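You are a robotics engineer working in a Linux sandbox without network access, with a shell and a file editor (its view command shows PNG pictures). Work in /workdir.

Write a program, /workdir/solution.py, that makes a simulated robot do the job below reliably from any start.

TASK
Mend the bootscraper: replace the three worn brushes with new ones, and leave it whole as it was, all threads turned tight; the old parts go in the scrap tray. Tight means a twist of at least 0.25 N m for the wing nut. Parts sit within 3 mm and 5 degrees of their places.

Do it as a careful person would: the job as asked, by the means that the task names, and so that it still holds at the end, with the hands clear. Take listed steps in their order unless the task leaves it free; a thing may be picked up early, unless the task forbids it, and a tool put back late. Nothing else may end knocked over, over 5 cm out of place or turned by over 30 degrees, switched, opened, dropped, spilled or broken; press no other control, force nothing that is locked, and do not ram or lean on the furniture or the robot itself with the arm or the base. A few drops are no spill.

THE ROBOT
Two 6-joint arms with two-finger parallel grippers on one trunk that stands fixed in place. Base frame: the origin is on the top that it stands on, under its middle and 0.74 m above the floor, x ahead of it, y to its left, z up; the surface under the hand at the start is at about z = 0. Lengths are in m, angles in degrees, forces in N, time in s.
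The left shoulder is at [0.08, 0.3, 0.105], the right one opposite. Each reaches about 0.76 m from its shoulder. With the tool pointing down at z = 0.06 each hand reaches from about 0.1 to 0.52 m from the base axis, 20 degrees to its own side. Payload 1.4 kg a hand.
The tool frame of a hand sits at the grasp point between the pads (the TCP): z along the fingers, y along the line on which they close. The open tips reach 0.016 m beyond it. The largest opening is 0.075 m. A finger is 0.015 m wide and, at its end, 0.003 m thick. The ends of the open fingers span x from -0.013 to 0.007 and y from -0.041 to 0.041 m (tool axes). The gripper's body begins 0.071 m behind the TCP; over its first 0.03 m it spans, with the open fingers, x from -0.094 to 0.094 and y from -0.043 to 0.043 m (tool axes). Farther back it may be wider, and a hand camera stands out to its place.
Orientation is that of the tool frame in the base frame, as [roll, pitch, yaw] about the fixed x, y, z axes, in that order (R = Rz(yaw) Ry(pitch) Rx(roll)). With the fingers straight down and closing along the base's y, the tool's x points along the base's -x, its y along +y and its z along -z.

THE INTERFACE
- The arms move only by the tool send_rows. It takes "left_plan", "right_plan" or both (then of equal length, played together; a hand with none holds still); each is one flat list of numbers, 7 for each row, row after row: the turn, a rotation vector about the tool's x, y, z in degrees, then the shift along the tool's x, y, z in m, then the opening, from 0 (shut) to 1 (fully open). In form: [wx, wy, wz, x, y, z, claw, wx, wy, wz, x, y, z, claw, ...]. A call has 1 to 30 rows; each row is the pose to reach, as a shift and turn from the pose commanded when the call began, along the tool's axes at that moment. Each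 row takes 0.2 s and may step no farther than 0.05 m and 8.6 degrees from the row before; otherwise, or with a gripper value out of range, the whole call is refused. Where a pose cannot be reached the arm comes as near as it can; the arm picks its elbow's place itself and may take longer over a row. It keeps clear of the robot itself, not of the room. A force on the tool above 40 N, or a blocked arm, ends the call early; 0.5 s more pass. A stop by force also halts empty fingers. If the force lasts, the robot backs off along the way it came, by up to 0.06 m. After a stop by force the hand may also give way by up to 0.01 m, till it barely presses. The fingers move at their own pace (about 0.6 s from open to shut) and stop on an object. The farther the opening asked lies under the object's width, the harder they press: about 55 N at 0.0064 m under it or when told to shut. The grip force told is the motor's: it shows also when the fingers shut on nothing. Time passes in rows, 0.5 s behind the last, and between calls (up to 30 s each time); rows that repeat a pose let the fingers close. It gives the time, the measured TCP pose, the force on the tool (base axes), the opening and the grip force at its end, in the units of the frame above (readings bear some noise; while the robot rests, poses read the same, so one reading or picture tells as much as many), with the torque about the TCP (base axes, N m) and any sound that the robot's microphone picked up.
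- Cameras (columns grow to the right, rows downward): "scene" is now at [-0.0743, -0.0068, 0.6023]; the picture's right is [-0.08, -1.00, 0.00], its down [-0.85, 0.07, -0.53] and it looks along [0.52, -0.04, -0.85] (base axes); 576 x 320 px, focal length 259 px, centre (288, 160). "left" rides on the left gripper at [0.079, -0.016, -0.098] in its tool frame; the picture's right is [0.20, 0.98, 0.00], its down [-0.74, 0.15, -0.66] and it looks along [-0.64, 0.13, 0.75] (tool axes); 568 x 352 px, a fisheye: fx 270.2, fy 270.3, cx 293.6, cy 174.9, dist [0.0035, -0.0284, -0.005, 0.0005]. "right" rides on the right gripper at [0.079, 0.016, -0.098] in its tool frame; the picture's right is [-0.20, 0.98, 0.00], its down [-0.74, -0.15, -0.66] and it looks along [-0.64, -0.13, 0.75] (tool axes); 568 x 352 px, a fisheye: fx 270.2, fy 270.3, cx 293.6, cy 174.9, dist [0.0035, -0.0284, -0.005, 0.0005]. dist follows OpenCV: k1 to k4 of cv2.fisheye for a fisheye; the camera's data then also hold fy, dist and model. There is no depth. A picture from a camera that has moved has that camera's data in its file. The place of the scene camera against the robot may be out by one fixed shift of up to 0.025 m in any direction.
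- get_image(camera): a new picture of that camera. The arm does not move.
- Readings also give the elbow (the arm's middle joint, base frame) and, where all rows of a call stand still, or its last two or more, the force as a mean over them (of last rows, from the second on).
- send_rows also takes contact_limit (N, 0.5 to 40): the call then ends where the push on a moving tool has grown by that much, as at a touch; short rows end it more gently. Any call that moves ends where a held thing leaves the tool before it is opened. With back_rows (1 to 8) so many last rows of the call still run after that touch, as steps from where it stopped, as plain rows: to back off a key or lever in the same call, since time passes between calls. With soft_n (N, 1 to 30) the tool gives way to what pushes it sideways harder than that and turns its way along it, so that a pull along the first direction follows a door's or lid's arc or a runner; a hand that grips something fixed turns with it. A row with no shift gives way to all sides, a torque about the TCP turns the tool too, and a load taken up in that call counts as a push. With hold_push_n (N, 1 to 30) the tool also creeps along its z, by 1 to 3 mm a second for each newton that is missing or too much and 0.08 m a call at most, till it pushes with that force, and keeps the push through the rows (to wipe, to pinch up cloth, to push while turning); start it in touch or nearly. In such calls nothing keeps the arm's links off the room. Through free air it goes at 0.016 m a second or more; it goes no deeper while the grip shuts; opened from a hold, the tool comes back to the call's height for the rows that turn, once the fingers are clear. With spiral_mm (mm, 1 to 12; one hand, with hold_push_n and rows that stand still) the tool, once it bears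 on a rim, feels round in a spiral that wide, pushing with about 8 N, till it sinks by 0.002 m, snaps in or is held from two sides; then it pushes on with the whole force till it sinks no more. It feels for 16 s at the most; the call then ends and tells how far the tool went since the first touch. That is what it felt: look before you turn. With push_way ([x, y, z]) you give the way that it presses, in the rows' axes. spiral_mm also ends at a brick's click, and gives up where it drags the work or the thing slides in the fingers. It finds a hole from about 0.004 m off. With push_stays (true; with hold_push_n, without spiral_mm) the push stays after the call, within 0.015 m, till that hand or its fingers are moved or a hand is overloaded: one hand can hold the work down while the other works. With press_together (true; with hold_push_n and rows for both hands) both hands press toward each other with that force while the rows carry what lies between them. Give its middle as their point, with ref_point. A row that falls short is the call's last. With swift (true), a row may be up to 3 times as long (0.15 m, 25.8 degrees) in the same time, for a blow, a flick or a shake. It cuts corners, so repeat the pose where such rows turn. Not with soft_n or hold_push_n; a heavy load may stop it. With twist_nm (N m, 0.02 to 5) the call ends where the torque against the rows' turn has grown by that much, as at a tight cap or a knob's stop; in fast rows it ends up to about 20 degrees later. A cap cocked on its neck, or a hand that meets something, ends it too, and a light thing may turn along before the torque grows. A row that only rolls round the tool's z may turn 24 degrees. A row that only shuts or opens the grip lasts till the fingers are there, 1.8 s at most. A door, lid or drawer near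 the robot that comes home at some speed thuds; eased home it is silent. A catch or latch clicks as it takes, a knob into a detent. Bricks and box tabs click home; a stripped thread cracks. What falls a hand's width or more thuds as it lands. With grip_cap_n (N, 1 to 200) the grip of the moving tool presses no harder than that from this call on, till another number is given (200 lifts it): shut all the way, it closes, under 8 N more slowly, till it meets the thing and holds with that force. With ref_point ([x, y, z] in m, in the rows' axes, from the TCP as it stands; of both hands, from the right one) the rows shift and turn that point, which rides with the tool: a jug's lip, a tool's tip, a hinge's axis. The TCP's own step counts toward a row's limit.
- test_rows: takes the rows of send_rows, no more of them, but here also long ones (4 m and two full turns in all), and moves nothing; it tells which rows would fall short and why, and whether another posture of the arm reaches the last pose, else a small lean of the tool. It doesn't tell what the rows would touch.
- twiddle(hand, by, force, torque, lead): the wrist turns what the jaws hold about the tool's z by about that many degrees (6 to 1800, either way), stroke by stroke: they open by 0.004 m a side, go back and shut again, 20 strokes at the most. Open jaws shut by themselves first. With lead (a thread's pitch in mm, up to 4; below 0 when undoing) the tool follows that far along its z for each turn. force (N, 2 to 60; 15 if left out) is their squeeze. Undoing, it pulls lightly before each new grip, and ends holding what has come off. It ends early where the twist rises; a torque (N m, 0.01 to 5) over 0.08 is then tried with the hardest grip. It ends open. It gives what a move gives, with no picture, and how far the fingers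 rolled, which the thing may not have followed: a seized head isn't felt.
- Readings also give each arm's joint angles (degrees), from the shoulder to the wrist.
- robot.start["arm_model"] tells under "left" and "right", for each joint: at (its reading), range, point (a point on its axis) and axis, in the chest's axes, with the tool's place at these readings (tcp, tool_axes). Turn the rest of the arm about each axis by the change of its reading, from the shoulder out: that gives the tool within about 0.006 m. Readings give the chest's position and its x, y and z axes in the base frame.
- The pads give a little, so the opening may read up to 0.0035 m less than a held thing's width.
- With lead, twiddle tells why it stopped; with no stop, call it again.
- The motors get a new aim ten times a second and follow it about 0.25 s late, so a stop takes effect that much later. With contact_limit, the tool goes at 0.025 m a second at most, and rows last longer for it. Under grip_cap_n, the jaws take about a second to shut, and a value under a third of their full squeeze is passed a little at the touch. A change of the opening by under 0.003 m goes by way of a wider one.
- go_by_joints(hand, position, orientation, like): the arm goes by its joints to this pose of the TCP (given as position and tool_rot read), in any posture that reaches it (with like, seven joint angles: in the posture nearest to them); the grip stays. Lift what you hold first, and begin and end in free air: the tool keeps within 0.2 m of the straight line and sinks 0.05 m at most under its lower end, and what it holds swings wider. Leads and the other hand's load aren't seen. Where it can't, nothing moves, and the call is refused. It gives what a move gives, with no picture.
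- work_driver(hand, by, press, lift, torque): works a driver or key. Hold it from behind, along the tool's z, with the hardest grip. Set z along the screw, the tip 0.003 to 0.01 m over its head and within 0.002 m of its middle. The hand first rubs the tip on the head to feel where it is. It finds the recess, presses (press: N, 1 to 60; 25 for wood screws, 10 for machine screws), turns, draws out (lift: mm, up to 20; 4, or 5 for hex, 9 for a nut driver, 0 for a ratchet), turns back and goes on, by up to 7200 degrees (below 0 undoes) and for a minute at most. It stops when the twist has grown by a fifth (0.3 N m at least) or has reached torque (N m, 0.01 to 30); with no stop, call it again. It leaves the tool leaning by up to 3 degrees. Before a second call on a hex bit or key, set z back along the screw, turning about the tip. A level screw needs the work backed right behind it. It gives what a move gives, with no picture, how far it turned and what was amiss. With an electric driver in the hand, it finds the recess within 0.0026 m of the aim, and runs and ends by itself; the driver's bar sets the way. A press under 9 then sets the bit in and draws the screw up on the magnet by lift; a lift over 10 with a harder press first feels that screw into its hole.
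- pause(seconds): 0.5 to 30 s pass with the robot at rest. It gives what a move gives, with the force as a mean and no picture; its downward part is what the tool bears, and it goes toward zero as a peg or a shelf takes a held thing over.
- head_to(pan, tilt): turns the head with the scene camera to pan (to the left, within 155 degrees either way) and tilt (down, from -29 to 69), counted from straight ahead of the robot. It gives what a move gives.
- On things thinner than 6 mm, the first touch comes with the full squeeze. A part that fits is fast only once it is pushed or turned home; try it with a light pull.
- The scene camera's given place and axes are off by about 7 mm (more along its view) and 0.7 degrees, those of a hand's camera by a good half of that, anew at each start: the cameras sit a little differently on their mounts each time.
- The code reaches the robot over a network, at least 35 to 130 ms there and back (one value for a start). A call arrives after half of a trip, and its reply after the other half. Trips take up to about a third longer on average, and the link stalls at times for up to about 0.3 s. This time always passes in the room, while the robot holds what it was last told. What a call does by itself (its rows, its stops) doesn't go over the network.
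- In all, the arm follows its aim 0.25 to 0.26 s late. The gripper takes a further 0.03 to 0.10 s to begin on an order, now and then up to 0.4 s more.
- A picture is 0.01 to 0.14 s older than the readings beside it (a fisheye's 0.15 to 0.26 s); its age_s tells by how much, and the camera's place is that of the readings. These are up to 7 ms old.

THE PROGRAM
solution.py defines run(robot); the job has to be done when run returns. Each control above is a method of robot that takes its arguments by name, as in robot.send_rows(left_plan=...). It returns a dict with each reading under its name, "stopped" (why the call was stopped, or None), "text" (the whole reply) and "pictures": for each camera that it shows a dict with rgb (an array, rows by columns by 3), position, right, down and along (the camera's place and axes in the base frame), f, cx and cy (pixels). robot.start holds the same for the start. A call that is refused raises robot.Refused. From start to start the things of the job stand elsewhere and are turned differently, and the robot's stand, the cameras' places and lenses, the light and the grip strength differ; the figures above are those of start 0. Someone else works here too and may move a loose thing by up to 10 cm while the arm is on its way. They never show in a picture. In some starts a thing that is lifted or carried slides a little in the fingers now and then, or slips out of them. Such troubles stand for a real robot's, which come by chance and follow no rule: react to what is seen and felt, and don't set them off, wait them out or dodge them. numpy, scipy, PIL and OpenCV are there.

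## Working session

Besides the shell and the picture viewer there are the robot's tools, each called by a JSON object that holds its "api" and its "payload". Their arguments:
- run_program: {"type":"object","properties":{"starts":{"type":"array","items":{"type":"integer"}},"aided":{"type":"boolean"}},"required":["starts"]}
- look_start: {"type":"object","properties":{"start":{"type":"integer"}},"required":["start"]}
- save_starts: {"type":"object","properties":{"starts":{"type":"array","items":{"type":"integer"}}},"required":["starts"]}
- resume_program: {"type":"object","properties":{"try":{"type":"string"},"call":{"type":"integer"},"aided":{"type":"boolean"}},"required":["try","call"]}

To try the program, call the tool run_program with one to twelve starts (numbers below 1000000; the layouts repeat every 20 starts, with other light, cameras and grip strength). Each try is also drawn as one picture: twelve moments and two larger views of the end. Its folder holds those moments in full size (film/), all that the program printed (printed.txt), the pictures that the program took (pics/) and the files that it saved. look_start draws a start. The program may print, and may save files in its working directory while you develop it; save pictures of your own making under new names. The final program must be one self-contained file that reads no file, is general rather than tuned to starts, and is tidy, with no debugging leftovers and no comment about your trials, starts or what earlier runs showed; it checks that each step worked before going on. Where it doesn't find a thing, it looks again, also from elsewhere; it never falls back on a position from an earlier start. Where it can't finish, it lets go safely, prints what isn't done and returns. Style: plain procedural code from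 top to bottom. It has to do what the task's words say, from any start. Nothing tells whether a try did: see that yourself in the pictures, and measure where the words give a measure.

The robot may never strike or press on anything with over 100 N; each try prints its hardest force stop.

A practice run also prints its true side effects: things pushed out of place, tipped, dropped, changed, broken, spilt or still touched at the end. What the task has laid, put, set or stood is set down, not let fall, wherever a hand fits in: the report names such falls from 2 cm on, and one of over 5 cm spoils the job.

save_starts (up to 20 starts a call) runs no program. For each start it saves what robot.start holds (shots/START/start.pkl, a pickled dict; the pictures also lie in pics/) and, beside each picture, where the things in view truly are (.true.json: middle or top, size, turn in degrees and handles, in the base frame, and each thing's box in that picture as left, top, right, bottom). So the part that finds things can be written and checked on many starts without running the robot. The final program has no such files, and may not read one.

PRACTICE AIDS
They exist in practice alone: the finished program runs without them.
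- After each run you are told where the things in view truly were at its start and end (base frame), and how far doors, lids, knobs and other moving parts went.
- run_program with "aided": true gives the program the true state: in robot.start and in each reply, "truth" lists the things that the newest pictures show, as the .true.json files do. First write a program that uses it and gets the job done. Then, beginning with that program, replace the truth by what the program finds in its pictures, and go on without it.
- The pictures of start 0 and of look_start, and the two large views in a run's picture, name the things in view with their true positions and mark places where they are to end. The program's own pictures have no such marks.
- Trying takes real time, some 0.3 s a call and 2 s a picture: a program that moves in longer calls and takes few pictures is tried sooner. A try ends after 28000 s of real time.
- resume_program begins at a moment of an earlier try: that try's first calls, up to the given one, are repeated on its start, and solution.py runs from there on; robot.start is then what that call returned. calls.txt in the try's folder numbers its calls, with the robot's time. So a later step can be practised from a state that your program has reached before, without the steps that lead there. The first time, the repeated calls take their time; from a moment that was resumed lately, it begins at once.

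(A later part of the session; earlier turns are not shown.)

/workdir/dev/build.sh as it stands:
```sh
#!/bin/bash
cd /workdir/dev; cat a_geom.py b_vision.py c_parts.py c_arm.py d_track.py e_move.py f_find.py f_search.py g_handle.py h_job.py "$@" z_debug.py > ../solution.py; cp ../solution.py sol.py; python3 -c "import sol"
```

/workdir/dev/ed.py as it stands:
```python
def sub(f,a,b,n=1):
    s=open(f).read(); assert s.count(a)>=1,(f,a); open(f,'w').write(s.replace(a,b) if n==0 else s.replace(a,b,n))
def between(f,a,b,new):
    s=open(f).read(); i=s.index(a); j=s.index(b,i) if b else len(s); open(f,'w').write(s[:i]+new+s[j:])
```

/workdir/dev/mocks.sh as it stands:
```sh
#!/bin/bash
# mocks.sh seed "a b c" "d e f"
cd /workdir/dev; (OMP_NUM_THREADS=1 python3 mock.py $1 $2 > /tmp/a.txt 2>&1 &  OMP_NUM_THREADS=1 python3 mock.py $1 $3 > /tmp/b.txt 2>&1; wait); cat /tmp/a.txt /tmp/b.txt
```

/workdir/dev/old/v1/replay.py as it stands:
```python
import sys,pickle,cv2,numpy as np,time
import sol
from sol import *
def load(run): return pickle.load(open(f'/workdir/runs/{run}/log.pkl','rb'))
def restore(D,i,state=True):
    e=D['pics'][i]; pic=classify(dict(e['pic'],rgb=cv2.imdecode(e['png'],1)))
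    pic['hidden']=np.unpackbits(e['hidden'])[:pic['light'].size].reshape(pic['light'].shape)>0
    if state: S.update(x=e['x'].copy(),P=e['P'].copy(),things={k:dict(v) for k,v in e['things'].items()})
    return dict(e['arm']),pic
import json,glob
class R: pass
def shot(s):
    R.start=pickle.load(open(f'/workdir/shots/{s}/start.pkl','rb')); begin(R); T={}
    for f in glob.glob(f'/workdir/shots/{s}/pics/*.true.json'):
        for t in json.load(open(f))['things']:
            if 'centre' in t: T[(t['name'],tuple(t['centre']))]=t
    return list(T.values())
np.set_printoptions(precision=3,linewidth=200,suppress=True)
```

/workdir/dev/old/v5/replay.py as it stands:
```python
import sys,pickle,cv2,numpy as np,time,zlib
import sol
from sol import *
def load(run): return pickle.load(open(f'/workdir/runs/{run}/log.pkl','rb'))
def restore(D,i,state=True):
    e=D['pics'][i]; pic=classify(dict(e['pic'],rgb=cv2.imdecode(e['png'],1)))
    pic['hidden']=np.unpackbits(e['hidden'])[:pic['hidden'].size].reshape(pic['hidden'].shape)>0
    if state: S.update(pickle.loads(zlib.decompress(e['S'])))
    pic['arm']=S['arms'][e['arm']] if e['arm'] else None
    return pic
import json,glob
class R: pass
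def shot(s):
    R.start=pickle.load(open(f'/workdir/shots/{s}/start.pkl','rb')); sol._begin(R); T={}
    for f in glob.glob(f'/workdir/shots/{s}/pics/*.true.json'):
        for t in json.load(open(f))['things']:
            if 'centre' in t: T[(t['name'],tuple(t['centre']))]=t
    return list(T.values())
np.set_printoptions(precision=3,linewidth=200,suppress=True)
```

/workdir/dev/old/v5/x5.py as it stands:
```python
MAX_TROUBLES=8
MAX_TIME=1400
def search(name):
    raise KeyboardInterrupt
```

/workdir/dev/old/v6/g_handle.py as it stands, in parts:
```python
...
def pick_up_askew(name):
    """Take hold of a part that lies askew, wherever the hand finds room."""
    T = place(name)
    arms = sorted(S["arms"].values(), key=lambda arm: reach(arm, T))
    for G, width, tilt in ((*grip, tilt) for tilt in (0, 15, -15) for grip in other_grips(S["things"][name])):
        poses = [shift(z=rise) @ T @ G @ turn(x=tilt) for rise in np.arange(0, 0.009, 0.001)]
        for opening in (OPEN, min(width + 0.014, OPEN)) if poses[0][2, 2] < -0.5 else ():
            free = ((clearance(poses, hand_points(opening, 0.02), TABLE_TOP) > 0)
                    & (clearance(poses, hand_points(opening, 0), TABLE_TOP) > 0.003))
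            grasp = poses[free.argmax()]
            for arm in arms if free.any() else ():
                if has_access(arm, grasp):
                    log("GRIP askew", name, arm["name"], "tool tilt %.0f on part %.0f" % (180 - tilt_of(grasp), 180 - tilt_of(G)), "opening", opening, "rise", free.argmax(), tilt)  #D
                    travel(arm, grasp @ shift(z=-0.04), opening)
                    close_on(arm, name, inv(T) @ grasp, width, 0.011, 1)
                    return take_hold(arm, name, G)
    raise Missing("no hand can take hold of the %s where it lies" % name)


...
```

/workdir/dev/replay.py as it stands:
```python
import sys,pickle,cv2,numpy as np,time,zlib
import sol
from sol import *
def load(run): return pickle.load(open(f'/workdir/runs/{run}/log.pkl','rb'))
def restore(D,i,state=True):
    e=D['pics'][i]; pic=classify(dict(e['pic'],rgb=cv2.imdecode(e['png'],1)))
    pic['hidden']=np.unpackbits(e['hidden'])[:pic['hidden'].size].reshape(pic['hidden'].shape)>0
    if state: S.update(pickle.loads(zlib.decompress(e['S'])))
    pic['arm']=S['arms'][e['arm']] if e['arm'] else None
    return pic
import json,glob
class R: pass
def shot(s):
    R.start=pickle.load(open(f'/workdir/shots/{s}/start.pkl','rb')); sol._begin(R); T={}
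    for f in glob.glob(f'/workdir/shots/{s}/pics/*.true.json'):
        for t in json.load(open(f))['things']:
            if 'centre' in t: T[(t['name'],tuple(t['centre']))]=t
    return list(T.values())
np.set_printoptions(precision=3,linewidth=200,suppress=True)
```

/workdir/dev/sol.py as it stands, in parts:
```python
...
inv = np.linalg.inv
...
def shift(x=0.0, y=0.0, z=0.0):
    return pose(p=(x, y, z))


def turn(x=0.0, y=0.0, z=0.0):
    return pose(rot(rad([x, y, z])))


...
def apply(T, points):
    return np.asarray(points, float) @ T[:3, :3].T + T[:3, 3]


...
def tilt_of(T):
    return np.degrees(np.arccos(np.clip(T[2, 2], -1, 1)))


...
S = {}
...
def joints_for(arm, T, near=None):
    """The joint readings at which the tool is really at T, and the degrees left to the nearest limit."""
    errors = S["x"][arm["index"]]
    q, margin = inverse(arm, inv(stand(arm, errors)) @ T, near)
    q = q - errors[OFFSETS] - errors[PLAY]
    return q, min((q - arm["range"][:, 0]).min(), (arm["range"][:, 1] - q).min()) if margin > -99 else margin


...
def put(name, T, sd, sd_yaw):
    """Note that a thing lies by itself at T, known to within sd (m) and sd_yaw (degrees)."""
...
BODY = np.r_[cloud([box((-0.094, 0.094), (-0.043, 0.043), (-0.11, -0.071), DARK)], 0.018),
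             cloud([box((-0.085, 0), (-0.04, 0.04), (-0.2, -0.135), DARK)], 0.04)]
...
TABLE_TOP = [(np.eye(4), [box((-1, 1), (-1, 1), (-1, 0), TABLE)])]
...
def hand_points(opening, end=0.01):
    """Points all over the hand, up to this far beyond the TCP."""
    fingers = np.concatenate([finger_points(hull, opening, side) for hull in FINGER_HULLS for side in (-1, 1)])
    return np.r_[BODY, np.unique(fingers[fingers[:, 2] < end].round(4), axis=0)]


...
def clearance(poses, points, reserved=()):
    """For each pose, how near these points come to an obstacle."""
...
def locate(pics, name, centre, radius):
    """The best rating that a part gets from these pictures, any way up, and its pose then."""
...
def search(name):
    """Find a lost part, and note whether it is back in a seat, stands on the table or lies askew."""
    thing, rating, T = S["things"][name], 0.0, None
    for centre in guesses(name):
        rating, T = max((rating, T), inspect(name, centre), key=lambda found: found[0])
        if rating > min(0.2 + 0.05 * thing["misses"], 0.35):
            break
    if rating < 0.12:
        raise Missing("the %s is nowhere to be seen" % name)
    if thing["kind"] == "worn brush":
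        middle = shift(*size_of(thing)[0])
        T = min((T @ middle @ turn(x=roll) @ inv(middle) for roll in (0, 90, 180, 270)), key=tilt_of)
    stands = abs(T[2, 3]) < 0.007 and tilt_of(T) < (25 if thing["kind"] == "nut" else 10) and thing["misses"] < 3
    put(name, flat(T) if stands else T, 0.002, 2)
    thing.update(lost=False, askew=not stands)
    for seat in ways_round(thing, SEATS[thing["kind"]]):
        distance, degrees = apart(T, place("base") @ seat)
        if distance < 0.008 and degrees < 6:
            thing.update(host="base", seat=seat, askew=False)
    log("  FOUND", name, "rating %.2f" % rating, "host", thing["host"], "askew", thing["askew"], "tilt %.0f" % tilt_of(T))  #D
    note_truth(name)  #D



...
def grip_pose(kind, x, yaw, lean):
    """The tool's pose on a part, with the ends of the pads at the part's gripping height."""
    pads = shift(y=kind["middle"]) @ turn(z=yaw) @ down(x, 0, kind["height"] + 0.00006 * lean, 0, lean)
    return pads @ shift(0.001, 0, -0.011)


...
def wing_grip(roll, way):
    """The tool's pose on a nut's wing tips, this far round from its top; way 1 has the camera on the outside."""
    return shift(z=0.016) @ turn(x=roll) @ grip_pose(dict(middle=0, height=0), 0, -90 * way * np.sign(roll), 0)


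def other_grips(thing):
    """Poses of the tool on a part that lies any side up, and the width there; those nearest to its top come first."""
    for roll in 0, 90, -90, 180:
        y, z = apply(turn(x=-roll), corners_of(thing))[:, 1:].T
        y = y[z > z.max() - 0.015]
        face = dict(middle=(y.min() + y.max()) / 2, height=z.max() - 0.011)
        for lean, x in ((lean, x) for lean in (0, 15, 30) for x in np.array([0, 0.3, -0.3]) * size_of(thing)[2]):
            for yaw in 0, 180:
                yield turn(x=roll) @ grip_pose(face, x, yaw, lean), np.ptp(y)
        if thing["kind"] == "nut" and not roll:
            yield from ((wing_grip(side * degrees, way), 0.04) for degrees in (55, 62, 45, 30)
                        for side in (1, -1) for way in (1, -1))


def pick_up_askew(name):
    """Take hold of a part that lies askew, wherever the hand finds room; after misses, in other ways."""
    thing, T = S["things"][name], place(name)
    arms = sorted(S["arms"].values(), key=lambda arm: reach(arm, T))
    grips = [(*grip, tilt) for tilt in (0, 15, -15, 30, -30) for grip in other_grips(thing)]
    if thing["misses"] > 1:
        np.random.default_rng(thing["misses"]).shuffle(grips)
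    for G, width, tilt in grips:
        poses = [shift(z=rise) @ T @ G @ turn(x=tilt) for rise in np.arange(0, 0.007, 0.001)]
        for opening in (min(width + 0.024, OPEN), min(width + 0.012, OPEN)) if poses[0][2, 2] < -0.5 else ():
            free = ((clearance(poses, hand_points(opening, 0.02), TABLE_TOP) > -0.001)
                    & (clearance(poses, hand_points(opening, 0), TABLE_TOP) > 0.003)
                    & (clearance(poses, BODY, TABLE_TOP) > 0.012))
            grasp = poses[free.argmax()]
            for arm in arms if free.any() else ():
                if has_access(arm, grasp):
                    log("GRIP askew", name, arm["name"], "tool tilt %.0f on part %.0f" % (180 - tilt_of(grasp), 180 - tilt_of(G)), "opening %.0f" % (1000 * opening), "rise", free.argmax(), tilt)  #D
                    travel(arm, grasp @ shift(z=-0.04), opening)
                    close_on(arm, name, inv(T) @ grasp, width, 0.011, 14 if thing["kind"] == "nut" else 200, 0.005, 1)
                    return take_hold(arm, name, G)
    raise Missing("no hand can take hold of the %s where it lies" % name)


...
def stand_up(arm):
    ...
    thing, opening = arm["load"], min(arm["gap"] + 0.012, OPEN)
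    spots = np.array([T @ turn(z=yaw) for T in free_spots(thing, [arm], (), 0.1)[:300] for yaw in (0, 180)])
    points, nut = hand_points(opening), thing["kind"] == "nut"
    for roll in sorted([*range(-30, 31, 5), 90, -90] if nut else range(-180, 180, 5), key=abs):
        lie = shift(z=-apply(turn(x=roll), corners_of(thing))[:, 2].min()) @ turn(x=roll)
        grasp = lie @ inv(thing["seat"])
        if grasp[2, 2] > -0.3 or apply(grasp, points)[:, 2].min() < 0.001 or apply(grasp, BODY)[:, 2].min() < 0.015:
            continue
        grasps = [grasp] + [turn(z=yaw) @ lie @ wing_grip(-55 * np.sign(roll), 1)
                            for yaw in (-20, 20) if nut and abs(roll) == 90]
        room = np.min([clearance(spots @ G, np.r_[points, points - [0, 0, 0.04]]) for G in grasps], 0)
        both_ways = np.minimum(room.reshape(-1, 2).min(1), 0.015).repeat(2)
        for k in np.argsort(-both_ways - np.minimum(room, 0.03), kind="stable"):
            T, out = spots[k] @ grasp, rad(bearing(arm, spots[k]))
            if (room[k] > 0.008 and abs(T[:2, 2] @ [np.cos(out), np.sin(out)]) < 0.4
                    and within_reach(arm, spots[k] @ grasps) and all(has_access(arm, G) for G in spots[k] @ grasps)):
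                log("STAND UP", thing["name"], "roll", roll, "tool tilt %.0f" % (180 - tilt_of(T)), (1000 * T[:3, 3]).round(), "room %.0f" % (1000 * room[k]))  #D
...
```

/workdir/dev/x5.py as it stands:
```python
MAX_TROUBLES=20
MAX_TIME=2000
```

```bash
cd /workdir/runs; grep -n -E "GRIP|STAND|FOUND|TROUBLE|INSPECT|TRUE|NOT DONE|off |grip_cap" 015*/log.txt | cut -c1-190 | head -70
```

```text
19:  INSPECT right wing nut [ 221. -205.   11.] 3 rating 0.01 [ 322. -222.   50.] yaw 92 tilt 164
42:  INSPECT right wing nut [ 221. -434.   11.] 3 rating 0.65 [ 218. -427.    6.] yaw -67 tilt 114
43:  FOUND right wing nut rating 0.65 host None askew True tilt 114
44:      TRUE right wing nut [ 219. -430.    8.] -63.0 122 est-true [-0.7  3.3 -2.2] -4.4 base [0.385, -0.108] -90.0 est-true [4.4 0.9]
47:GRIP askew right wing nut right tool tilt 9 on part 90 opening 46 rise 6 15
50:      TRUE right wing nut [ 219. -430.    8.] -63.0 122 est-true [-0.7  3.3 -2.2] -4.4 base [0.385, -0.108] -90.0 est-true [4.4 0.9]
52:    off [-1.8  1.1 -0.7] [-0.   0.1  0.2]
53:t254 c162 r [ 215.8 -431.    17. ] yaw -67.3 z [7.4 4.6] lag [-0.3 -0.5 -0.3  0.3  0.4 -0.4] F [ 0.7 -0.2  1.8] Mz 0.1 gap 16.8 14.1 {'grip_cap_n': 14}  
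60:STAND UP right wing nut roll 90 tool tilt 0 [ 209. -563.   20.] room 55
64:    off [-1.2  1.2 -2.6] [ 0.1  0.3 -0. ]
65:      TRUE right wing nut [ 204. -563.    8.] -75.0 112 est-true [ 3.8  4.2 -2.3] -15.0
67:    off [-0.2 -0.1  0.1] [-0. -0. -0.]
68:t262 c169 r [ 207.9 -562.    17.5] yaw -90.1 z [-0.2  0.4] lag [ 0.3 -0.8 -0.2  0.   0.5 -0.2] F [1.  1.3 1.1] Mz 0.06 gap 28.7 0.1 {'grip_cap_n': 200}  
70:    off [ 0.4 -0.2 -1.5] [ 0.1 -0.1 -0. ]
72:    off [-0.4  0.6 -0.3] [0.  0.2 0.1]
91:  INSPECT right wing nut [ 208. -559.   11.] 3 rating 0.60 [ 200. -560.    7.] yaw 104 tilt 117
92:  FOUND right wing nut rating 0.60 host None askew True tilt 117
93:      TRUE right wing nut [ 203. -563.    8.] -74.0 122 est-true [-3.1  3.4 -1.5] -2.4
96:GRIP askew right wing nut right tool tilt 12 on part 90 opening 34 rise 5 15
99:      TRUE right wing nut [ 203. -563.    8.] -74.0 122 est-true [-3.1  3.4 -1.5] -2.4
101:    off [-2.5  1.4  0.2] [0.2 0.2 0.2]
102:t294 c188 r [ 193.8 -557.8   17.7] yaw -76.3 z [11.1  2.3] lag [-0.5 -0.9 -0.5  0.7  0.6 -0.6] F [-0.1  0.3  3.9] Mz 0.03 gap 16.3 11.5 {'grip_cap_n': 14}  
109:STAND UP right wing nut roll -90 tool tilt 0 [ 209. -557.   21.] room 55
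113:    off [-0.6  1.6 -3.1] [0.4 0.3 0.2]
114:      TRUE right wing nut [ 205. -562.    8.] -91.0 106 est-true [ 3.3  3.7 -2.8] 1.2
116:    off [-0.4 -0.1  0.1] [-0.  -0.  -0.1]
117:t303 c195 r [ 207.8 -555.7   17.7] yaw -89.9 z [-0.3  0.8] lag [ 0.2 -0.6 -0.4  0.3  0.5  0.3] F [ 1.7 -0.4  1.5] Mz 0.01 gap 28.1 0.0 {'grip_cap_n': 200}  
119:    off [1.4 0.2 0.3] [ 0.1 -0.2  0.1]
121:    off [0.3 0.9 0.4] [ 0.2 -0.1 -0.1]
140:  INSPECT right wing nut [ 208. -558.   11.] 3 rating 0.65 [ 199. -558.    6.] yaw 89 tilt 119
141:  FOUND right wing nut rating 0.65 host None askew True tilt 119
142:      TRUE right wing nut [ 202. -561.    8.] -90.0 122 est-true [-2.9  3.1 -1.6] -0.9
145:GRIP askew right wing nut right tool tilt 14 on part 90 opening 34 rise 6 15
148:      TRUE right wing nut [ 202. -561.    8.] -90.0 122 est-true [-2.9  3.1 -1.6] -0.9
150:    off [-2.3  1.4 -0. ] [0.4 0.6 0.2]
151:t335 c214 r [ 192.9 -556.4   17.9] yaw -91.2 z [12.8  0.1] lag [-0.4 -0.8 -0.7  0.6  0.2 -0.1] F [-0.3  0.2  3.6] Mz -0.02 gap 15.6 10.2 {'grip_cap_n': 14}  
158:STAND UP right wing nut roll -90 tool tilt 0 [ 209. -559.   21.] room 55
162:    off [-1.4  1.5 -2.6] [0.2 0.3 0.1]
163:      TRUE right wing nut [ 205. -562.    8.] -86.0 91 est-true [ 2.5  3.5 -2.3] -3.9
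165:    off [-0.   0.  -0.1] [-0. -0. -0.]
166:t343 c221 r [ 207.5 -557.1   18.8] yaw -89.9 z [-0.3  0.2] lag [ 0.4 -0.7 -0.2  0.2  0.5  0.3] F [-0.4  0.4  0.6] Mz 0.01 gap 27.3 0.0 {'grip_cap_n': 200}  
168:    off [ 0.6  0.1 -0.4] [-0.  -0.1 -0. ]
170:    off [ 0.2  0.3 -1.1] [ 0.1 -0.   0.1]
189:  INSPECT right wing nut [ 208. -558.   11.] 3 rating 0.65 [ 202. -559.    7.] yaw -89 tilt 92
190:  FOUND right wing nut rating 0.65 host None askew True tilt 92
191:      TRUE right wing nut [ 205. -563.    8.] -89.0 90 est-true [-2.5  3.6 -0.6] -0.3
194:GRIP askew right wing nut right tool tilt 3 on part 90 opening 46 rise 0 0
197:      TRUE right wing nut [ 205. -563.    8.] -89.0 90 est-true [-2.5  3.6 -0.6] -0.3
199:    off [-1.1 -0.  -0.1] [0.2 0.3 0.2]
200:t376 c240 r [ 198.7 -558.5   16.2] yaw -89.8 z [0.6 2.8] lag [-0.4 -0.8 -0.9  1.   0.6 -0.4] F [-1.2 -1.2  4.5] Mz -0.02 gap 15.3 14.0 {'grip_cap_n': 14}  
207:STAND UP right wing nut roll 90 tool tilt 15 [ 209. -556.   17.] room 55
211:    off [-1.8  2.6  0.1] [0.7 0.5 0. ]
212:      TRUE right wing nut [ 205. -561.   10.] -88.0 90 est-true [ 2.1  3.7 -1.7] -2.0
214:    off [-0.2 -0.2  0.1] [-0.  -0.  -0.1]
215:t385 c247 r [ 204.5 -553.9   16.9] yaw -90.0 z [ -1. -14.] lag [-0.  -0.7 -0.8  1.   0.8 -0.4] F [-0.5  1.2  4.4] Mz 0.04 gap 27.0 0.0 {'grip_cap_n': 200}  
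217:    off [ 0.6 -0.8  2.1] [-0.1 -0.1 -0.1]
219:    off [0.2 0.  0.1] [0.  0.2 0.2]
238:  INSPECT right wing nut [ 207. -557.   11.] 3 rating 0.64 [ 200. -561.    6.] yaw -106 tilt 94
239:  FOUND right wing nut rating 0.64 host None askew True tilt 94
240:      TRUE right wing nut [ 202. -564.    8.] -103.0 90 est-true [-2.5  3.  -1.6] -3.0
243:GRIP askew right wing nut right tool tilt 16 on part 90 opening 46 rise 4 0
246:      TRUE right wing nut [ 202. -564.    8.] -103.0 90 est-true [-2.5  3.  -1.6] -3.0
248:    off [-1.4 -0.6  0.3] [ 0.   0.4 -0. ]
249:t421 c266 r [ 197.2 -561.    18.1] yaw -106.1 z [ 7.3 14.5] lag [-0.3 -0.8 -0.9  1.1  0.8 -0.3] F [-0.5 -1.   4.3] Mz 0.02 gap 16.1 12.0 {'grip_cap_n': 14}  
256:STAND UP right wing nut roll 90 tool tilt 0 [ 209. -557.   20.] room 55
260:    off [-1.3  0.6 -1.7] [-0.1  0.2 -0.1]
261:      TRUE right wing nut [ 205. -561.    9.] -79.0 90 est-true [ 2.6  1.5 -2.4] -11.1
263:    off [-0.1  0.1 -0. ] [ 0. -0.  0.]
264:t431 c273 r [ 207.4 -556.9   18. ] yaw -90.1 z [-0.3  0. ] lag [ 0.3 -0.7 -0.3  0.2 -0.1  0.4] F [0.5 0.3 1.9] Mz -0.01 gap 27.9 0.1 {'grip_cap_n': 200}  
266:    off [ 0.  -0.1 -0.4] [0.2 0.2 0.1]
```

```bash
cd /workdir/dev; sed -n '186,196p' ../runs/015*/log.txt | cut -c1-200; cat > t_ask.py <<'E'
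from replay import *
import sol
D=load('015_start40'); pics=[restore(D,i) for i in (13,14,15)]
r,T=locate(pics,'right wing nut',np.array([.208,-.558,.011]),.1); print(r,T)
put('right wing nut',T,.002,2); S['things']['right wing nut']['lost']=False
arm=S['arms']['right']
for side in (1,-1):
  for way in (1,-1):
    G=wing_grip(side*55,way); poses=[shift(z=r)@T@G for r in np.arange(0,.007,.001)]
    print(side,way,poses[0][:3,2],1000*clearance(poses,hand_points(.064,.02),TABLE_TOP),1000*clearance(poses,hand_points(.064,0),TABLE_TOP)[[0,-1]],1000*clearance(poses,BODY,TABLE_TOP)[[0,-1]],joints_for(arm,poses[2]))
E
python3 t_ask.py
```

```text
PHOTO 15 right
  see base
   fit 0.00 surprise 0.0 [-0. -0.  0.] [-0. -0.  0.]
  INSPECT right wing nut [ 208. -558.   11.] 3 rating 0.65 [ 202. -559.    7.] yaw -89 tilt 92
  FOUND right wing nut rating 0.65 host None askew True tilt 92
      TRUE right wing nut [ 205. -563.    8.] -89.0 90 est-true [-2.5  3.6 -0.6] -0.3
  TEST [ 202. -558.   57.] every row is in reach
 travel cost 0.79 top 100 lack 0 rows 15
GRIP askew right wing nut right tool tilt 3 on part 90 opening 46 rise 0 0
 travel cost 0.79 top 100 lack 0 rows 15
t368 c238 r [ 200.6 -560.1   54.7] yaw -89.1 z [1.8 3.1] lag [ 0.4 -0.4 -0.6  0.2  0.4 -0.3] F [ 1.2 -0.7  1.9] Mz -0.01 gap 46.0 0.0   
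0.6491039737499905 [[ 0.018  0.061 -0.998  0.213]
 [ 0.955  0.296  0.035 -0.561]
 [ 0.297 -0.953 -0.053  0.008]
 [ 0.     0.     0.     1.   ]]
1 1 [ 0.623  0.222 -0.751] [-12.581 -11.581 -10.581  -9.581  -8.581  -7.581  -6.581] [-0.429  5.571] [-0.429  5.571] (array([-80.43 ,  18.469, 110.641,  57.429,  48.254, -70.162]), np.float64(30.570808774208047))
1 -1 [ 0.623  0.222 -0.751] [-11.4 -10.4  -9.4  -8.4  -7.4  -6.4  -5.4] [-3.84  2.16] [0.752 6.752] (array([-92.903,  22.536, 118.517,  54.831,  51.179,  94.539]), np.float64(23.46126139549756))
-1 1 [ 0.522 -0.262  0.811] [-218.489 -217.489 -216.489 -215.489 -214.489 -213.489 -212.489] [-218.489 -212.489] [-218.489 -212.489] (array([ -73.235,  108.024,  103.284, -185.634,   60.84 , -104.937]), np.float64(-97.63369326446946))
-1 -1 [ 0.522 -0.262  0.811] [-176.711 -175.711 -174.711 -173.711 -172.711 -171.711 -170.711] [-176.711 -170.711] [-176.711 -170.711] (array([ -91.835,   98.665,  111.775, -194.759,   53.512,   94.856]), np.float64(-105.43448480035377))
```

```bash
cd /workdir/dev; cat > t_ask.py <<'E'
from replay import *
import re
for run in ('014_start40','015_start40','013_start40'):
    D=load(run); L=D['lines']; n=None; out=[]
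    for k,l in enumerate(L):
        if l.startswith('PHOTO'): n=int(l.split()[1])
        if 'INSPECT' in l and ' 3 rating' in l and float(l.split('rating')[1].split()[0])>.4 and len(out)<7:
            c=np.array(re.findall(r'\[([^\]]*)\]',l)[0].split(),float)/1000
            pics=[restore(D,i) for i in (n-2,n-1,n)]
            r,T=locate(pics,'right wing nut',c,.05); out.append('%d: tilt %.0f pitch %.0f'%(n,tilt_of(T),np.degrees(np.arcsin(T[2,0]))))
    print(run,out)
E
python3 t_ask.py; python3 view.py 015_start40 3 4 13 14 15 16 17 18 raw crop=230,140,340,220
```

```text
014_start40 ['6: tilt 114 pitch -0', '9: tilt 89 pitch -17']
015_start40 ['6: tilt 118 pitch 3', '9: tilt 119 pitch -1', '12: tilt 119 pitch -1', '15: tilt 93 pitch 17', '18: tilt 93 pitch -18', '21: tilt 86 pitch 15']
013_start40 ['6: tilt 114 pitch -1', '9: tilt 113 pitch 0', '12: tilt 87 pitch -23', '15: tilt 88 pitch -22', '18: tilt 89 pitch -19', '21: tilt 89 pitch 23', '24: tilt 88 pitch -18']
```

View /workdir/pics/m.png

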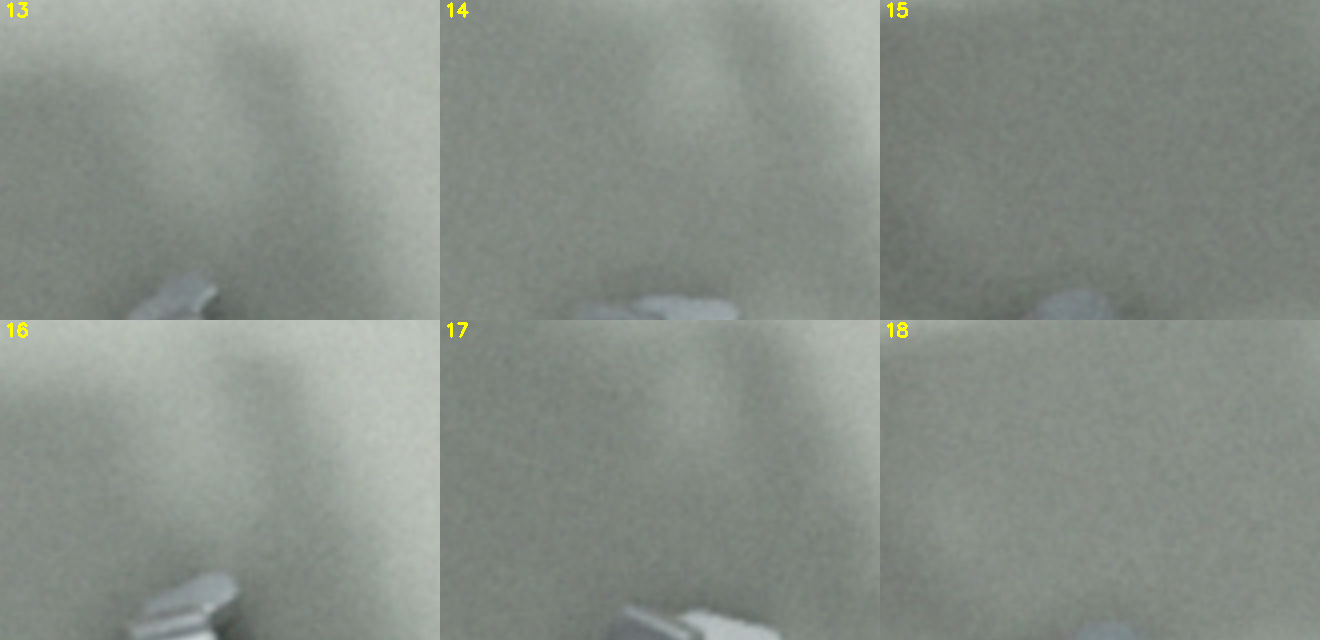

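```bash
cd /workdir/dev; python3 view.py 015_start40 3 4 13 14 15 16 17 18 raw crop=230,190,340,270
```

```text
(no output)
```

View /workdir/pics/m.png

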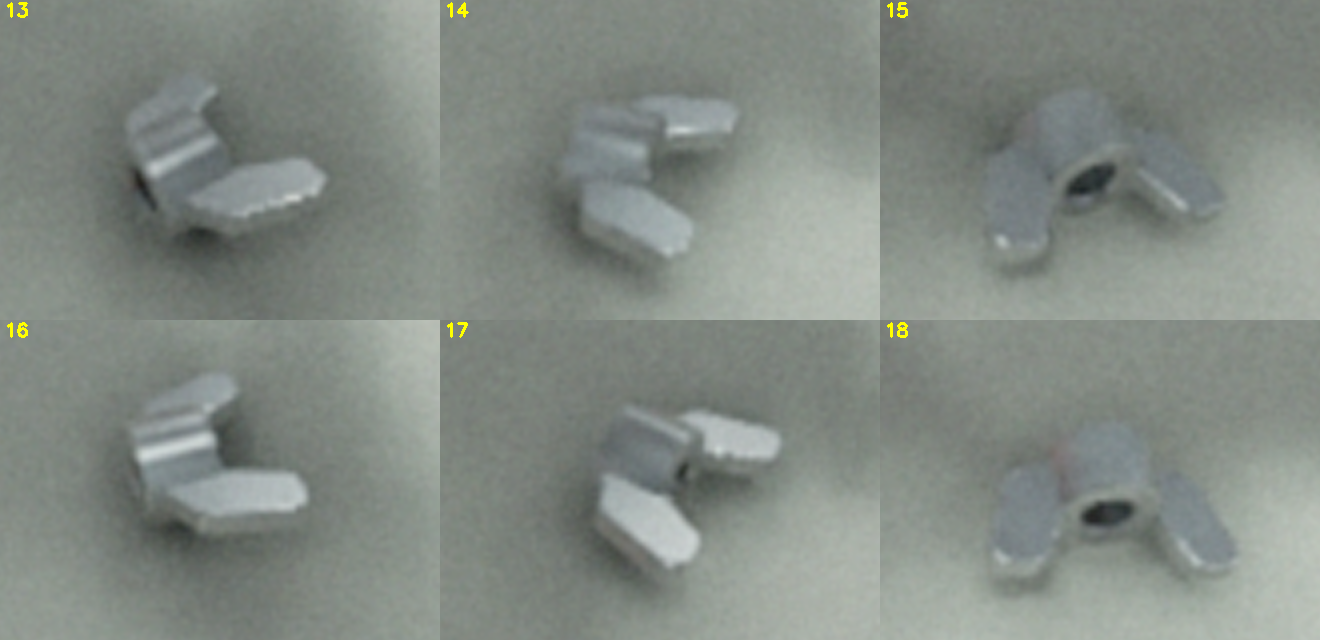

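```bash
cd /workdir/dev; python3 - <<'E'
from ed import *
sub('g_handle.py','return shift(z=0.016) @ turn(x=roll) @ grip_pose(dict(middle=0, height=0), 0, -90 * way * np.sign(roll), 0)','return shift(z=0.014) @ turn(x=roll) @ grip_pose(dict(middle=0, height=-0.003), 0, -90 * way * np.sign(roll), 0)')
sub('g_handle.py','for degrees in (55, 62, 45, 30)','for degrees in (60, 68, 45, 95, 80, 110, 125)')
sub('g_handle.py','wing_grip(-55 * np.sign(roll), 1)','shift(y=0.004 * np.sign(roll)) @ wing_grip(-60 * np.sign(roll), 1)')
sub('g_handle.py','np.arange(0, 0.007, 0.001)','np.arange(0, 0.009, 0.001)')
sub('f_search.py','''    stands = abs(''','''    if thing["kind"] == "nut" and abs(T[2, 0]) < 0.5 < abs(T[2, 1]):
        T = T @ turn(z=-np.degrees(np.arctan(T[2, 0] / T[2, 1])))
    stands = abs(''')
E
./build.sh x9.py; python3 - <<'E'
import sys; sys.path.insert(0,'/workdir/dev')
from sol import *
np.set_printoptions(precision=3,suppress=True)
for roll in (90,-90):
    T=shift(z=.0083)@turn(x=roll)@turn(z=18); print((T @ turn(z=-np.degrees(np.arctan(T[2, 0] / T[2, 1]))))[2])
    print((T @ turn(z=np.degrees(np.arctan(-T[2, 0] / T[2, 1]))))[2])
    lie=shift(z=.0083)@turn(x=roll); G=lie@shift(y=0.004 * np.sign(roll)) @ wing_grip(-60 * np.sign(roll), 1); print(apply(G,hand_points(.064,.02))[:,2].min(), apply(inv(lie)@G,(.007,0,.016)))
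E
```

```text
[-0.     1.     0.     0.008]
[-0.     1.     0.     0.008]
0.0008717967697244901 [-0.    -0.007  0.017]
[ 0.    -1.     0.     0.008]
[ 0.    -1.     0.     0.008]
0.0008717967697244901 [-0.     0.007  0.017]
```

```bash
cd /workdir/dev; python3 - <<'E'
from ed import *
sub('g_handle.py','shift(y=0.004 * np.sign(roll)) @ wing_grip(-60 * np.sign(roll), 1)','wing_grip(-60 * np.sign(roll), 1)')
E
./build.sh x9.py; OMP_NUM_THREADS=1 timeout 200 python3 mock2.py 2 2 0 5 | cut -c1-220
```

```text
0  wing nut 122 r 0.22 [ 217. -142.] | right tool tilt 2 on part 90 opening 46 rise 2 30 roll 90 tool tilt 0 [ 169. -559. 17.] room 38  t 24 cpu 9 
0  wing nut 90 r 0.23 [249. 176.] | left tool tilt 22 on part 68 opening 64 rise 5 0 roll 30 tool tilt 38 [140. -40. 25.] room 18  t 20 cpu 2 
start 0 t 56 cpu 12 leaf 158 elbow 158 lack [-0.0, -0.0, -0.0] close [] {} | ar:n5 []
5  wing nut 122 r 0.24 [150. -81.] | right tool tilt 17 on part 90 opening 46 rise 8 15 roll 90 tool tilt 0 [ 193. -531. 22.] room 19  t 23 cpu 9 
5  wing nut 90 r 0.24 [244. 145.] | left tool tilt 0 on part 90 opening 46 rise 0 0 roll 90 tool tilt 0 [309. 401. 15.] room 23  t 22 cpu 5 
start 5 t 58 cpu 15 leaf 106 elbow 209 lack [-0.0, -0.0, -0.0] close [] {} | ar:n0 []
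```

{"api": "resume_program", "payload": {"try": "012_start40", "call": 132, "aided": true}}

```text
start 40: the program ran to its end; ended at 365 s after 119 calls; force stops 0; side effects: none; picture: runs/016_start40/film.png
truly, at the start (base frame, m): green sole brush middle [0.144, 0.125, 0.019], turned -178.0 degrees; green sole brush middle [0.315, 0.211, 0.019], turned -88.0 degrees; green sole brush middle [0.505, 0.229, 0.019], turned 151.0 degrees; black side brush middle [0.385, -0.022, 0.054], turned 90.0 degrees; black side brush middle [0.385, -0.193, 0.054], turned -90.0 degrees; wing nut middle [0.385, -0.006, 0.097], turned -90.0 degrees; wing nut middle [0.385, -0.209, 0.097], turned -90.0 degrees; worn brush middle [0.323, -0.108, 0.027], turned -90.0 degrees; worn brush middle [0.385, -0.108, 0.027], turned -90.0 degrees; worn brush middle [0.447, -0.108, 0.027], turned -90.0 degrees; scrap top [0.395, -0.408, 0.004], turned -90.0 degrees; scrap tray middle [0.395, -0.408, 0.018], turned -90.0 degrees; bootscraper base middle [0.385, -0.108, 0.05], turned -90.0 degrees; leaflet middle [0.639, -0.107, 0.133], turned -90.0 degrees
truly, at the end (base frame, m): green sole brush middle [0.144, 0.125, 0.019], turned -178.0 degrees; green sole brush middle [0.315, 0.211, 0.019], turned -88.0 degrees; green sole brush middle [0.505, 0.229, 0.019], turned 151.0 degrees; black side brush middle [0.385, -0.022, 0.054], turned 90.0 degrees; black side brush middle [0.385, -0.193, 0.054], turned -90.0 degrees; wing nut middle [0.385, -0.006, 0.097], turned -90.0 degrees; wing nut middle [0.023, -0.599, 0.011], turned -175.0 degrees; worn brush middle [0.323, -0.108, 0.027], turned -90.0 degrees; worn brush middle [0.385, -0.108, 0.027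], turned -90.0 degrees; worn brush middle [0.447, -0.108, 0.027], turned -90.0 degrees; scrap top [0.395, -0.407, 0.004], turned -90.0 degrees; scrap tray middle [0.395, -0.407, 0.018], turned -90.0 degrees
Trying again: the right wing nut slipped out of the fingers
```

```bash
cd /workdir/runs; grep -n -E "GRIP|STAND|FOUND|TROUBLE|TRUE|NOT DONE|grip_cap" 016*/log.txt | cut -c1-190 | head -70
```

```text
43:  FOUND right wing nut rating 0.67 host None askew True tilt 117
44:      TRUE right wing nut [ 219. -430.    8.] -63.0 122 est-true [-1.3  3.6 -1.3] -0.5 base [0.385, -0.108] -90.0 est-true [4.4 1.3]
47:GRIP askew right wing nut right tool tilt 22 on part 95 opening 64 rise 5 0
50:      TRUE right wing nut [ 219. -430.    8.] -63.0 122 est-true [-1.3  3.6 -1.3] -0.5 base [0.385, -0.108] -90.0 est-true [4.4 1.3]
53:t252 c162 r [ 210.5 -430.4   17.4] yaw 26.5 z [18.5  9.3] lag [-0.4 -0.6 -0.9  0.6 -0.1 -0.4] F [-1.7 -0.3  5.4] Mz 0.02 gap 38.5 14.6 {'grip_cap_n': 14}  
78:STAND UP right wing nut roll -90 tool tilt 6 [ 146. -560.   22.] room 47
83:      TRUE right wing nut [ 153. -563.    8.] -89.0 96 est-true [-4.7  4.   0.3] -0.9
86:t264 c178 r [ 145.6 -558.8   21.4] yaw 0.1 z [-5.6  0.4] lag [-0.4 -0.7 -0.6  0.4 -0.5 -0.4] F [ 0.2 -0.5  2.4] Mz 0.04 gap 50.4 0.0 {'grip_cap_n': 200}  
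110:  FOUND right wing nut rating 0.62 host None askew True tilt 91
111:      TRUE right wing nut [ 154. -566.    8.] -89.0 90 est-true [-3.8  4.2  1.1] -2.0
114:GRIP askew right wing nut right tool tilt 31 on part 60 opening 64 rise 2 0
117:      TRUE right wing nut [ 154. -566.    8.] -89.0 90 est-true [-3.8  4.2  1.1] -2.0
120:t294 c197 r [ 141.  -562.5   17.6] yaw -1.3 z [29.6 -0.9] lag [-0.6 -1.  -0.8  0.3  0.3 -0.1] F [-1.7 -0.8  4.7] Mz -0.01 gap 37.6 14.2 {'grip_cap_n': 14}  
123:STAND UP right wing nut roll 20 tool tilt 40 [ 101. -540.   25.] room 44
126:TROUBLE the right wing nut slipped out of the fingers
127:t300 c201 r [   6.8 -606.5   50. ] yaw -1.0 z [-5.4 -0. ] lag [ 0.1 -0.  -0.1 -0.  -0.2  0.1] F [ 0.   0.5 -0.3] Mz -0.02 gap 51.7 0.0 {'grip_cap_n': 200}  
186:  FOUND right wing nut rating 0.30 host None askew False tilt 2
187:      TRUE right wing nut [ 128. -570.   11.] -99.0 0 est-true [-3.   3.9  0. ] -1.3
189:GRIP right wing nut right [ 0.003 -0.     0.02 ] lean 10 0
197:      TRUE right wing nut [ 128. -570.   11.] -99.0 0 est-true [-2.   4.9  0. ] -3.0
200:t356 c244 r [ 125.2 -561.1   18.4] yaw -102.4 z [-2.4 -9.4] lag [ 0.2 -0.5 -0.4  0.4 -0.1 -0.1] F [0.8 0.3 2.1] Mz -0.03 gap 15.9 55.4 {'grip_cap_n': 200}  
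201:      TRUE right wing nut [ 127. -570.   11.] -98.0 1 est-true [-2.7  5.2  0. ] -4.5
204:      TRUE right wing nut [ 127. -569.   27.] -98.0 1 est-true [-2.6  4.3 -0.3] -4.5
208:      TRUE right wing nut [  23. -606.   28.] -176.0 1 est-true [-3.5  6.  -0.4] -3.8
211:      TRUE right wing nut [  23. -599.   11.] -176.0 2 est-true [-3.   6.6 -0.5] -4.0
215:t364 c250 r [  23.9 -591.8   18.3] yaw -179.6 z [-9.4  2.2] lag [ 0.2 -0.7 -0.7  0.8  0.3 -0.4] F [-0.6  0.1  3.1] Mz 0.05 gap 28.9 0.1 {'grip_cap_n': 200}  
216:      TRUE right wing nut [  23. -599.   11.] -175.0 0 est-true [-3.  7.  0.] -5.0
219:      TRUE right wing nut [  23. -599.   11.] -175.0 0 est-true [-3.  7.  0.] -5.0
```

```bash
cd /workdir/runs; sed -n '120,135p' 016*/log.txt | cut -c1-420; grep -n -B3 -A1 "slipped" 013*/log.txt | cut -c1-420
```

```text
t294 c197 r [ 141.  -562.5   17.6] yaw -1.3 z [29.6 -0.9] lag [-0.6 -1.  -0.8  0.3  0.3 -0.1] F [-1.7 -0.8  4.7] Mz -0.01 gap 37.6 14.2 {'grip_cap_n': 14}  
  TEST [ 101. -540.   65.] every row is in reach
 travel cost 0.94 top 55 lack 0 rows 12
STAND UP right wing nut roll 20 tool tilt 40 [ 101. -540.   25.] room 44
 travel cost 0.94 top 55 lack 0 rows 12
t298 c199 r [   7.4 -606.1   49.5] yaw -1.0 z [-5.3  0. ] lag [-35.1 -11.6  -2.1 -14.4 -26.3 -42.2] F [-0.3  2.3 -0.1] Mz -0.05 gap 18.5 0.0  stopped in row 8 (right hand): the held thing left the tool; the commanded pose is now the measured one 
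TROUBLE the right wing nut slipped out of the fingers
t300 c201 r [   6.8 -606.5   50. ] yaw -1.0 z [-5.4 -0. ] lag [ 0.1 -0.  -0.1 -0.  -0.2  0.1] F [ 0.   0.5 -0.3] Mz -0.02 gap 51.7 0.0 {'grip_cap_n': 200}  
t301 c202 r [   7.8 -609.3  101.8] yaw -0.9 z [-5.4 -0.7] lag [-0.2  0.7  0.3 -0.7 -0.1 -0.4] F [-0.5  1.  -1.8] Mz 0.01 gap 51.7 0.0   
    off [ 1.1 -2.8  1.8] [-0.6 -0.   0.2]
  TEST [  18. -601.   60.] every row is in reach
 travel cost 1.15 top 100 lack 0 rows 22
t308 c205 r [  15.7 -599.3   58.2] yaw -148.9 z [-4.3 -2.4] lag [-0.  -0.8 -0.2  0.1 -0.2 -0.5] F [ 0.7 -0.8  2.1] Mz 0.03 gap 74.7 0.1   
PHOTO 10 right
  see base
   fit 0.00 surprise 0.0 [0. 0. 0.] [-0. -0. -0.]
547-STAND UP right wing nut roll 45 tool tilt 45 [  79. -536.   21.]
548- travel cost 0.74 top 51 lack 0 rows 10
549-t645 c452 r [  68.4 -532.3   48.1] yaw -94.9 z [-26.2  -2.8] lag [ -9.  -15.6  10.2 -14.9 -12.9 -11.3] F [ 0.7 -2.6 -1.5] Mz -0.05 gap 0.0 42.4  stopped in row 8 (right hand): the held thing left the tool; the commanded pose is now the measured one 
550:TROUBLE the right wing nut slipped out of the fingers
551-t648 c454 r [  68.1 -531.6   48.2] yaw -95.0 z [-26.3  -2.6] lag [-0.1 -0.   0.  -0.1 -0.1  0.1] F [-0.3  1.  -0.3] Mz 0.01 gap 51.6 0.1   
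```

```bash
cd /workdir/dev; printf 'MAX_TROUBLES=14\nMAX_TIME=1900\n' > x5.py; ./build.sh x5.py; timeout 570 ./mocks.sh 1 "0 3 12" "4 15 17" | cut -c1-420
```

```text
Done: the new brushes are in, both wing nuts are tight, and the worn brushes are in the tray.
start 0 t 563 cpu 74 leaf 36 elbow 129 lack [-0.0, -0.0, -0.0] close [5] {'nut': (64, 65, 139), 'side': (93, 71, 139), 'worn': (54, 60, 108), 'new ': (80, 39, 62)} | rs:r15 ls:r15 wb:r10 wb:r10 wb:r10 nb:l10 nb:r10 nb:r20 nb:l10 ls:r15 lw:r10 rs:r15 rw:r10 []
Done: the new brushes are in, both wing nuts are tight, and the worn brushes are in the tray.
start 3 t 557 cpu 64 leaf 39 elbow 334 lack [-2.0, -2.0, -0.0] close [3, 4, 5] {'nut': (51, 84, 139), 'side': (75, 81, 139), 'worn': (51, 64, 121), 'new ': (109, 50, 109)} | rs:l15 ls:l15 wb:r20 wb:l20 wb:l10 nb:l10 nb:l10 nb:l10/5 ls:l15 lw:l10 rs:l15 rw:l10 []
Done: the new brushes are in, both wing nuts are tight, and the worn brushes are in the tray.
start 12 t 569 cpu 55 leaf 43 elbow 319 lack [-2.0, -0.0, -0.0] close [4] {'nut': (57, 68, 139), 'side': (71, 73, 139), 'worn': (70, 54, 121), 'new ': (102, 45, 62)} | rs:r15 ls:l15 wb:r10 wb:r10 wb:l10 wb:r10 nb:l10 nb:l10 nb:l10 ls:l15 lw:l10 rs:r15 rw:r10 []
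Done: the new brushes are in, both wing nuts are tight, and the worn brushes are in the tray.
start 4 t 572 cpu 64 leaf 20 elbow 304 lack [-2.0, -0.0, -0.0] close [4] {'nut': (85, 57, 139), 'side': (77, 77, 139), 'worn': (70, 55, 121), 'new ': (75, 45, 62)} | rs:l15 ls:l15 wb:r10 wb:r10 wb:l10 wb:r10 nb:l10 nb:l10 nb:l0 ls:l15 lw:l10 rs:l15 rw:r10 []
Done: the new brushes are in, both wing nuts are tight, and the worn brushes are in the tray.
start 15 t 563 cpu 67 leaf 25 elbow 130 lack [-0.0, -0.0, -0.0] close [5] {'nut': (89, 70, 139), 'side': (82, 79, 139), 'worn': (61, 58, 68), 'new ': (76, 46, 108)} | rs:r15 ls:r15 wb:r10 wb:r10 wb:r10 nb:l10 nb:r10 nb:r10 nb:l20 ls:r15 lw:r10 rs:r15 rw:r10 []
Done: the new brushes are in, both wing nuts are tight, and the worn brushes are in the tray.
start 17 t 559 cpu 52 leaf 35 elbow 153 lack [-0.0, -0.0, -0.0] close [-8, -5, -5] {'nut': (99, 53, 139), 'side': (78, 77, 139), 'worn': (62, 58, 68), 'new ': (75, 62, 123)} | rs:r15 ls:l15 wb:r10 wb:r10 wb:r10 nb:l20 nb:l10 nb:l20 ls:l15 lw:l10 rs:r15 rw:r10 []
```

```bash
grep -n -B6 -A2 "CLOSE -" /tmp/mock_17.txt | cut -c1-180 | head -50
```

```text
227-t171 c117 r [ 200. -440.  150.] yaw -45.0 z [ 0. -0.] lag [ 0.4 -0.6  0.6 -0.6  0.4  0.4] F [0 0 0] Mz 0.6 gap 52.0 0   
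228-  TEST [165. 217.  20.] every row is in reach
229-GRIP new brush 1 left [ 0.005 -0.     0.02 ] lean 20 0
230-  lookouts 0 []
231- travel cost 3.07 top 173 lack 0 rows 22
232-CLOSE 0 [165. 216. 122.]
233:CLOSE -5 [165. 216.  96.]
234:CLOSE -5 [165. 216.  70.]
235-t176 c119 l [164.8 216.6  69.7] yaw -100.0 z [ -3.4 -19.3] lag [-0.4  0.5 -0.5  0.5  0.4  0.4] F [0 0 0] Mz 0.6 gap 75.0 0   
236- travel cost 0.00 top 70 lack 0 rows 1
237:CLOSE -8 [165. 216.  70.]
238-t177 c120 l [164.8 216.6  69.7] yaw -100.0 z [ -3.4 -19.3] lag [-0.4  0.5 -0.5  0.5  0.4  0.4] F [0 0 0] Mz 0.6 gap 50.0 0   
239-t178 c121 l [164.8 216.6  19.7] yaw -100.0 z [ -3.4 -19.3] lag [-0.3 -0.5 -0.5  0.5  0.4  0.4] F [0 0 0] Mz 0.6 gap 50.0 0   
```

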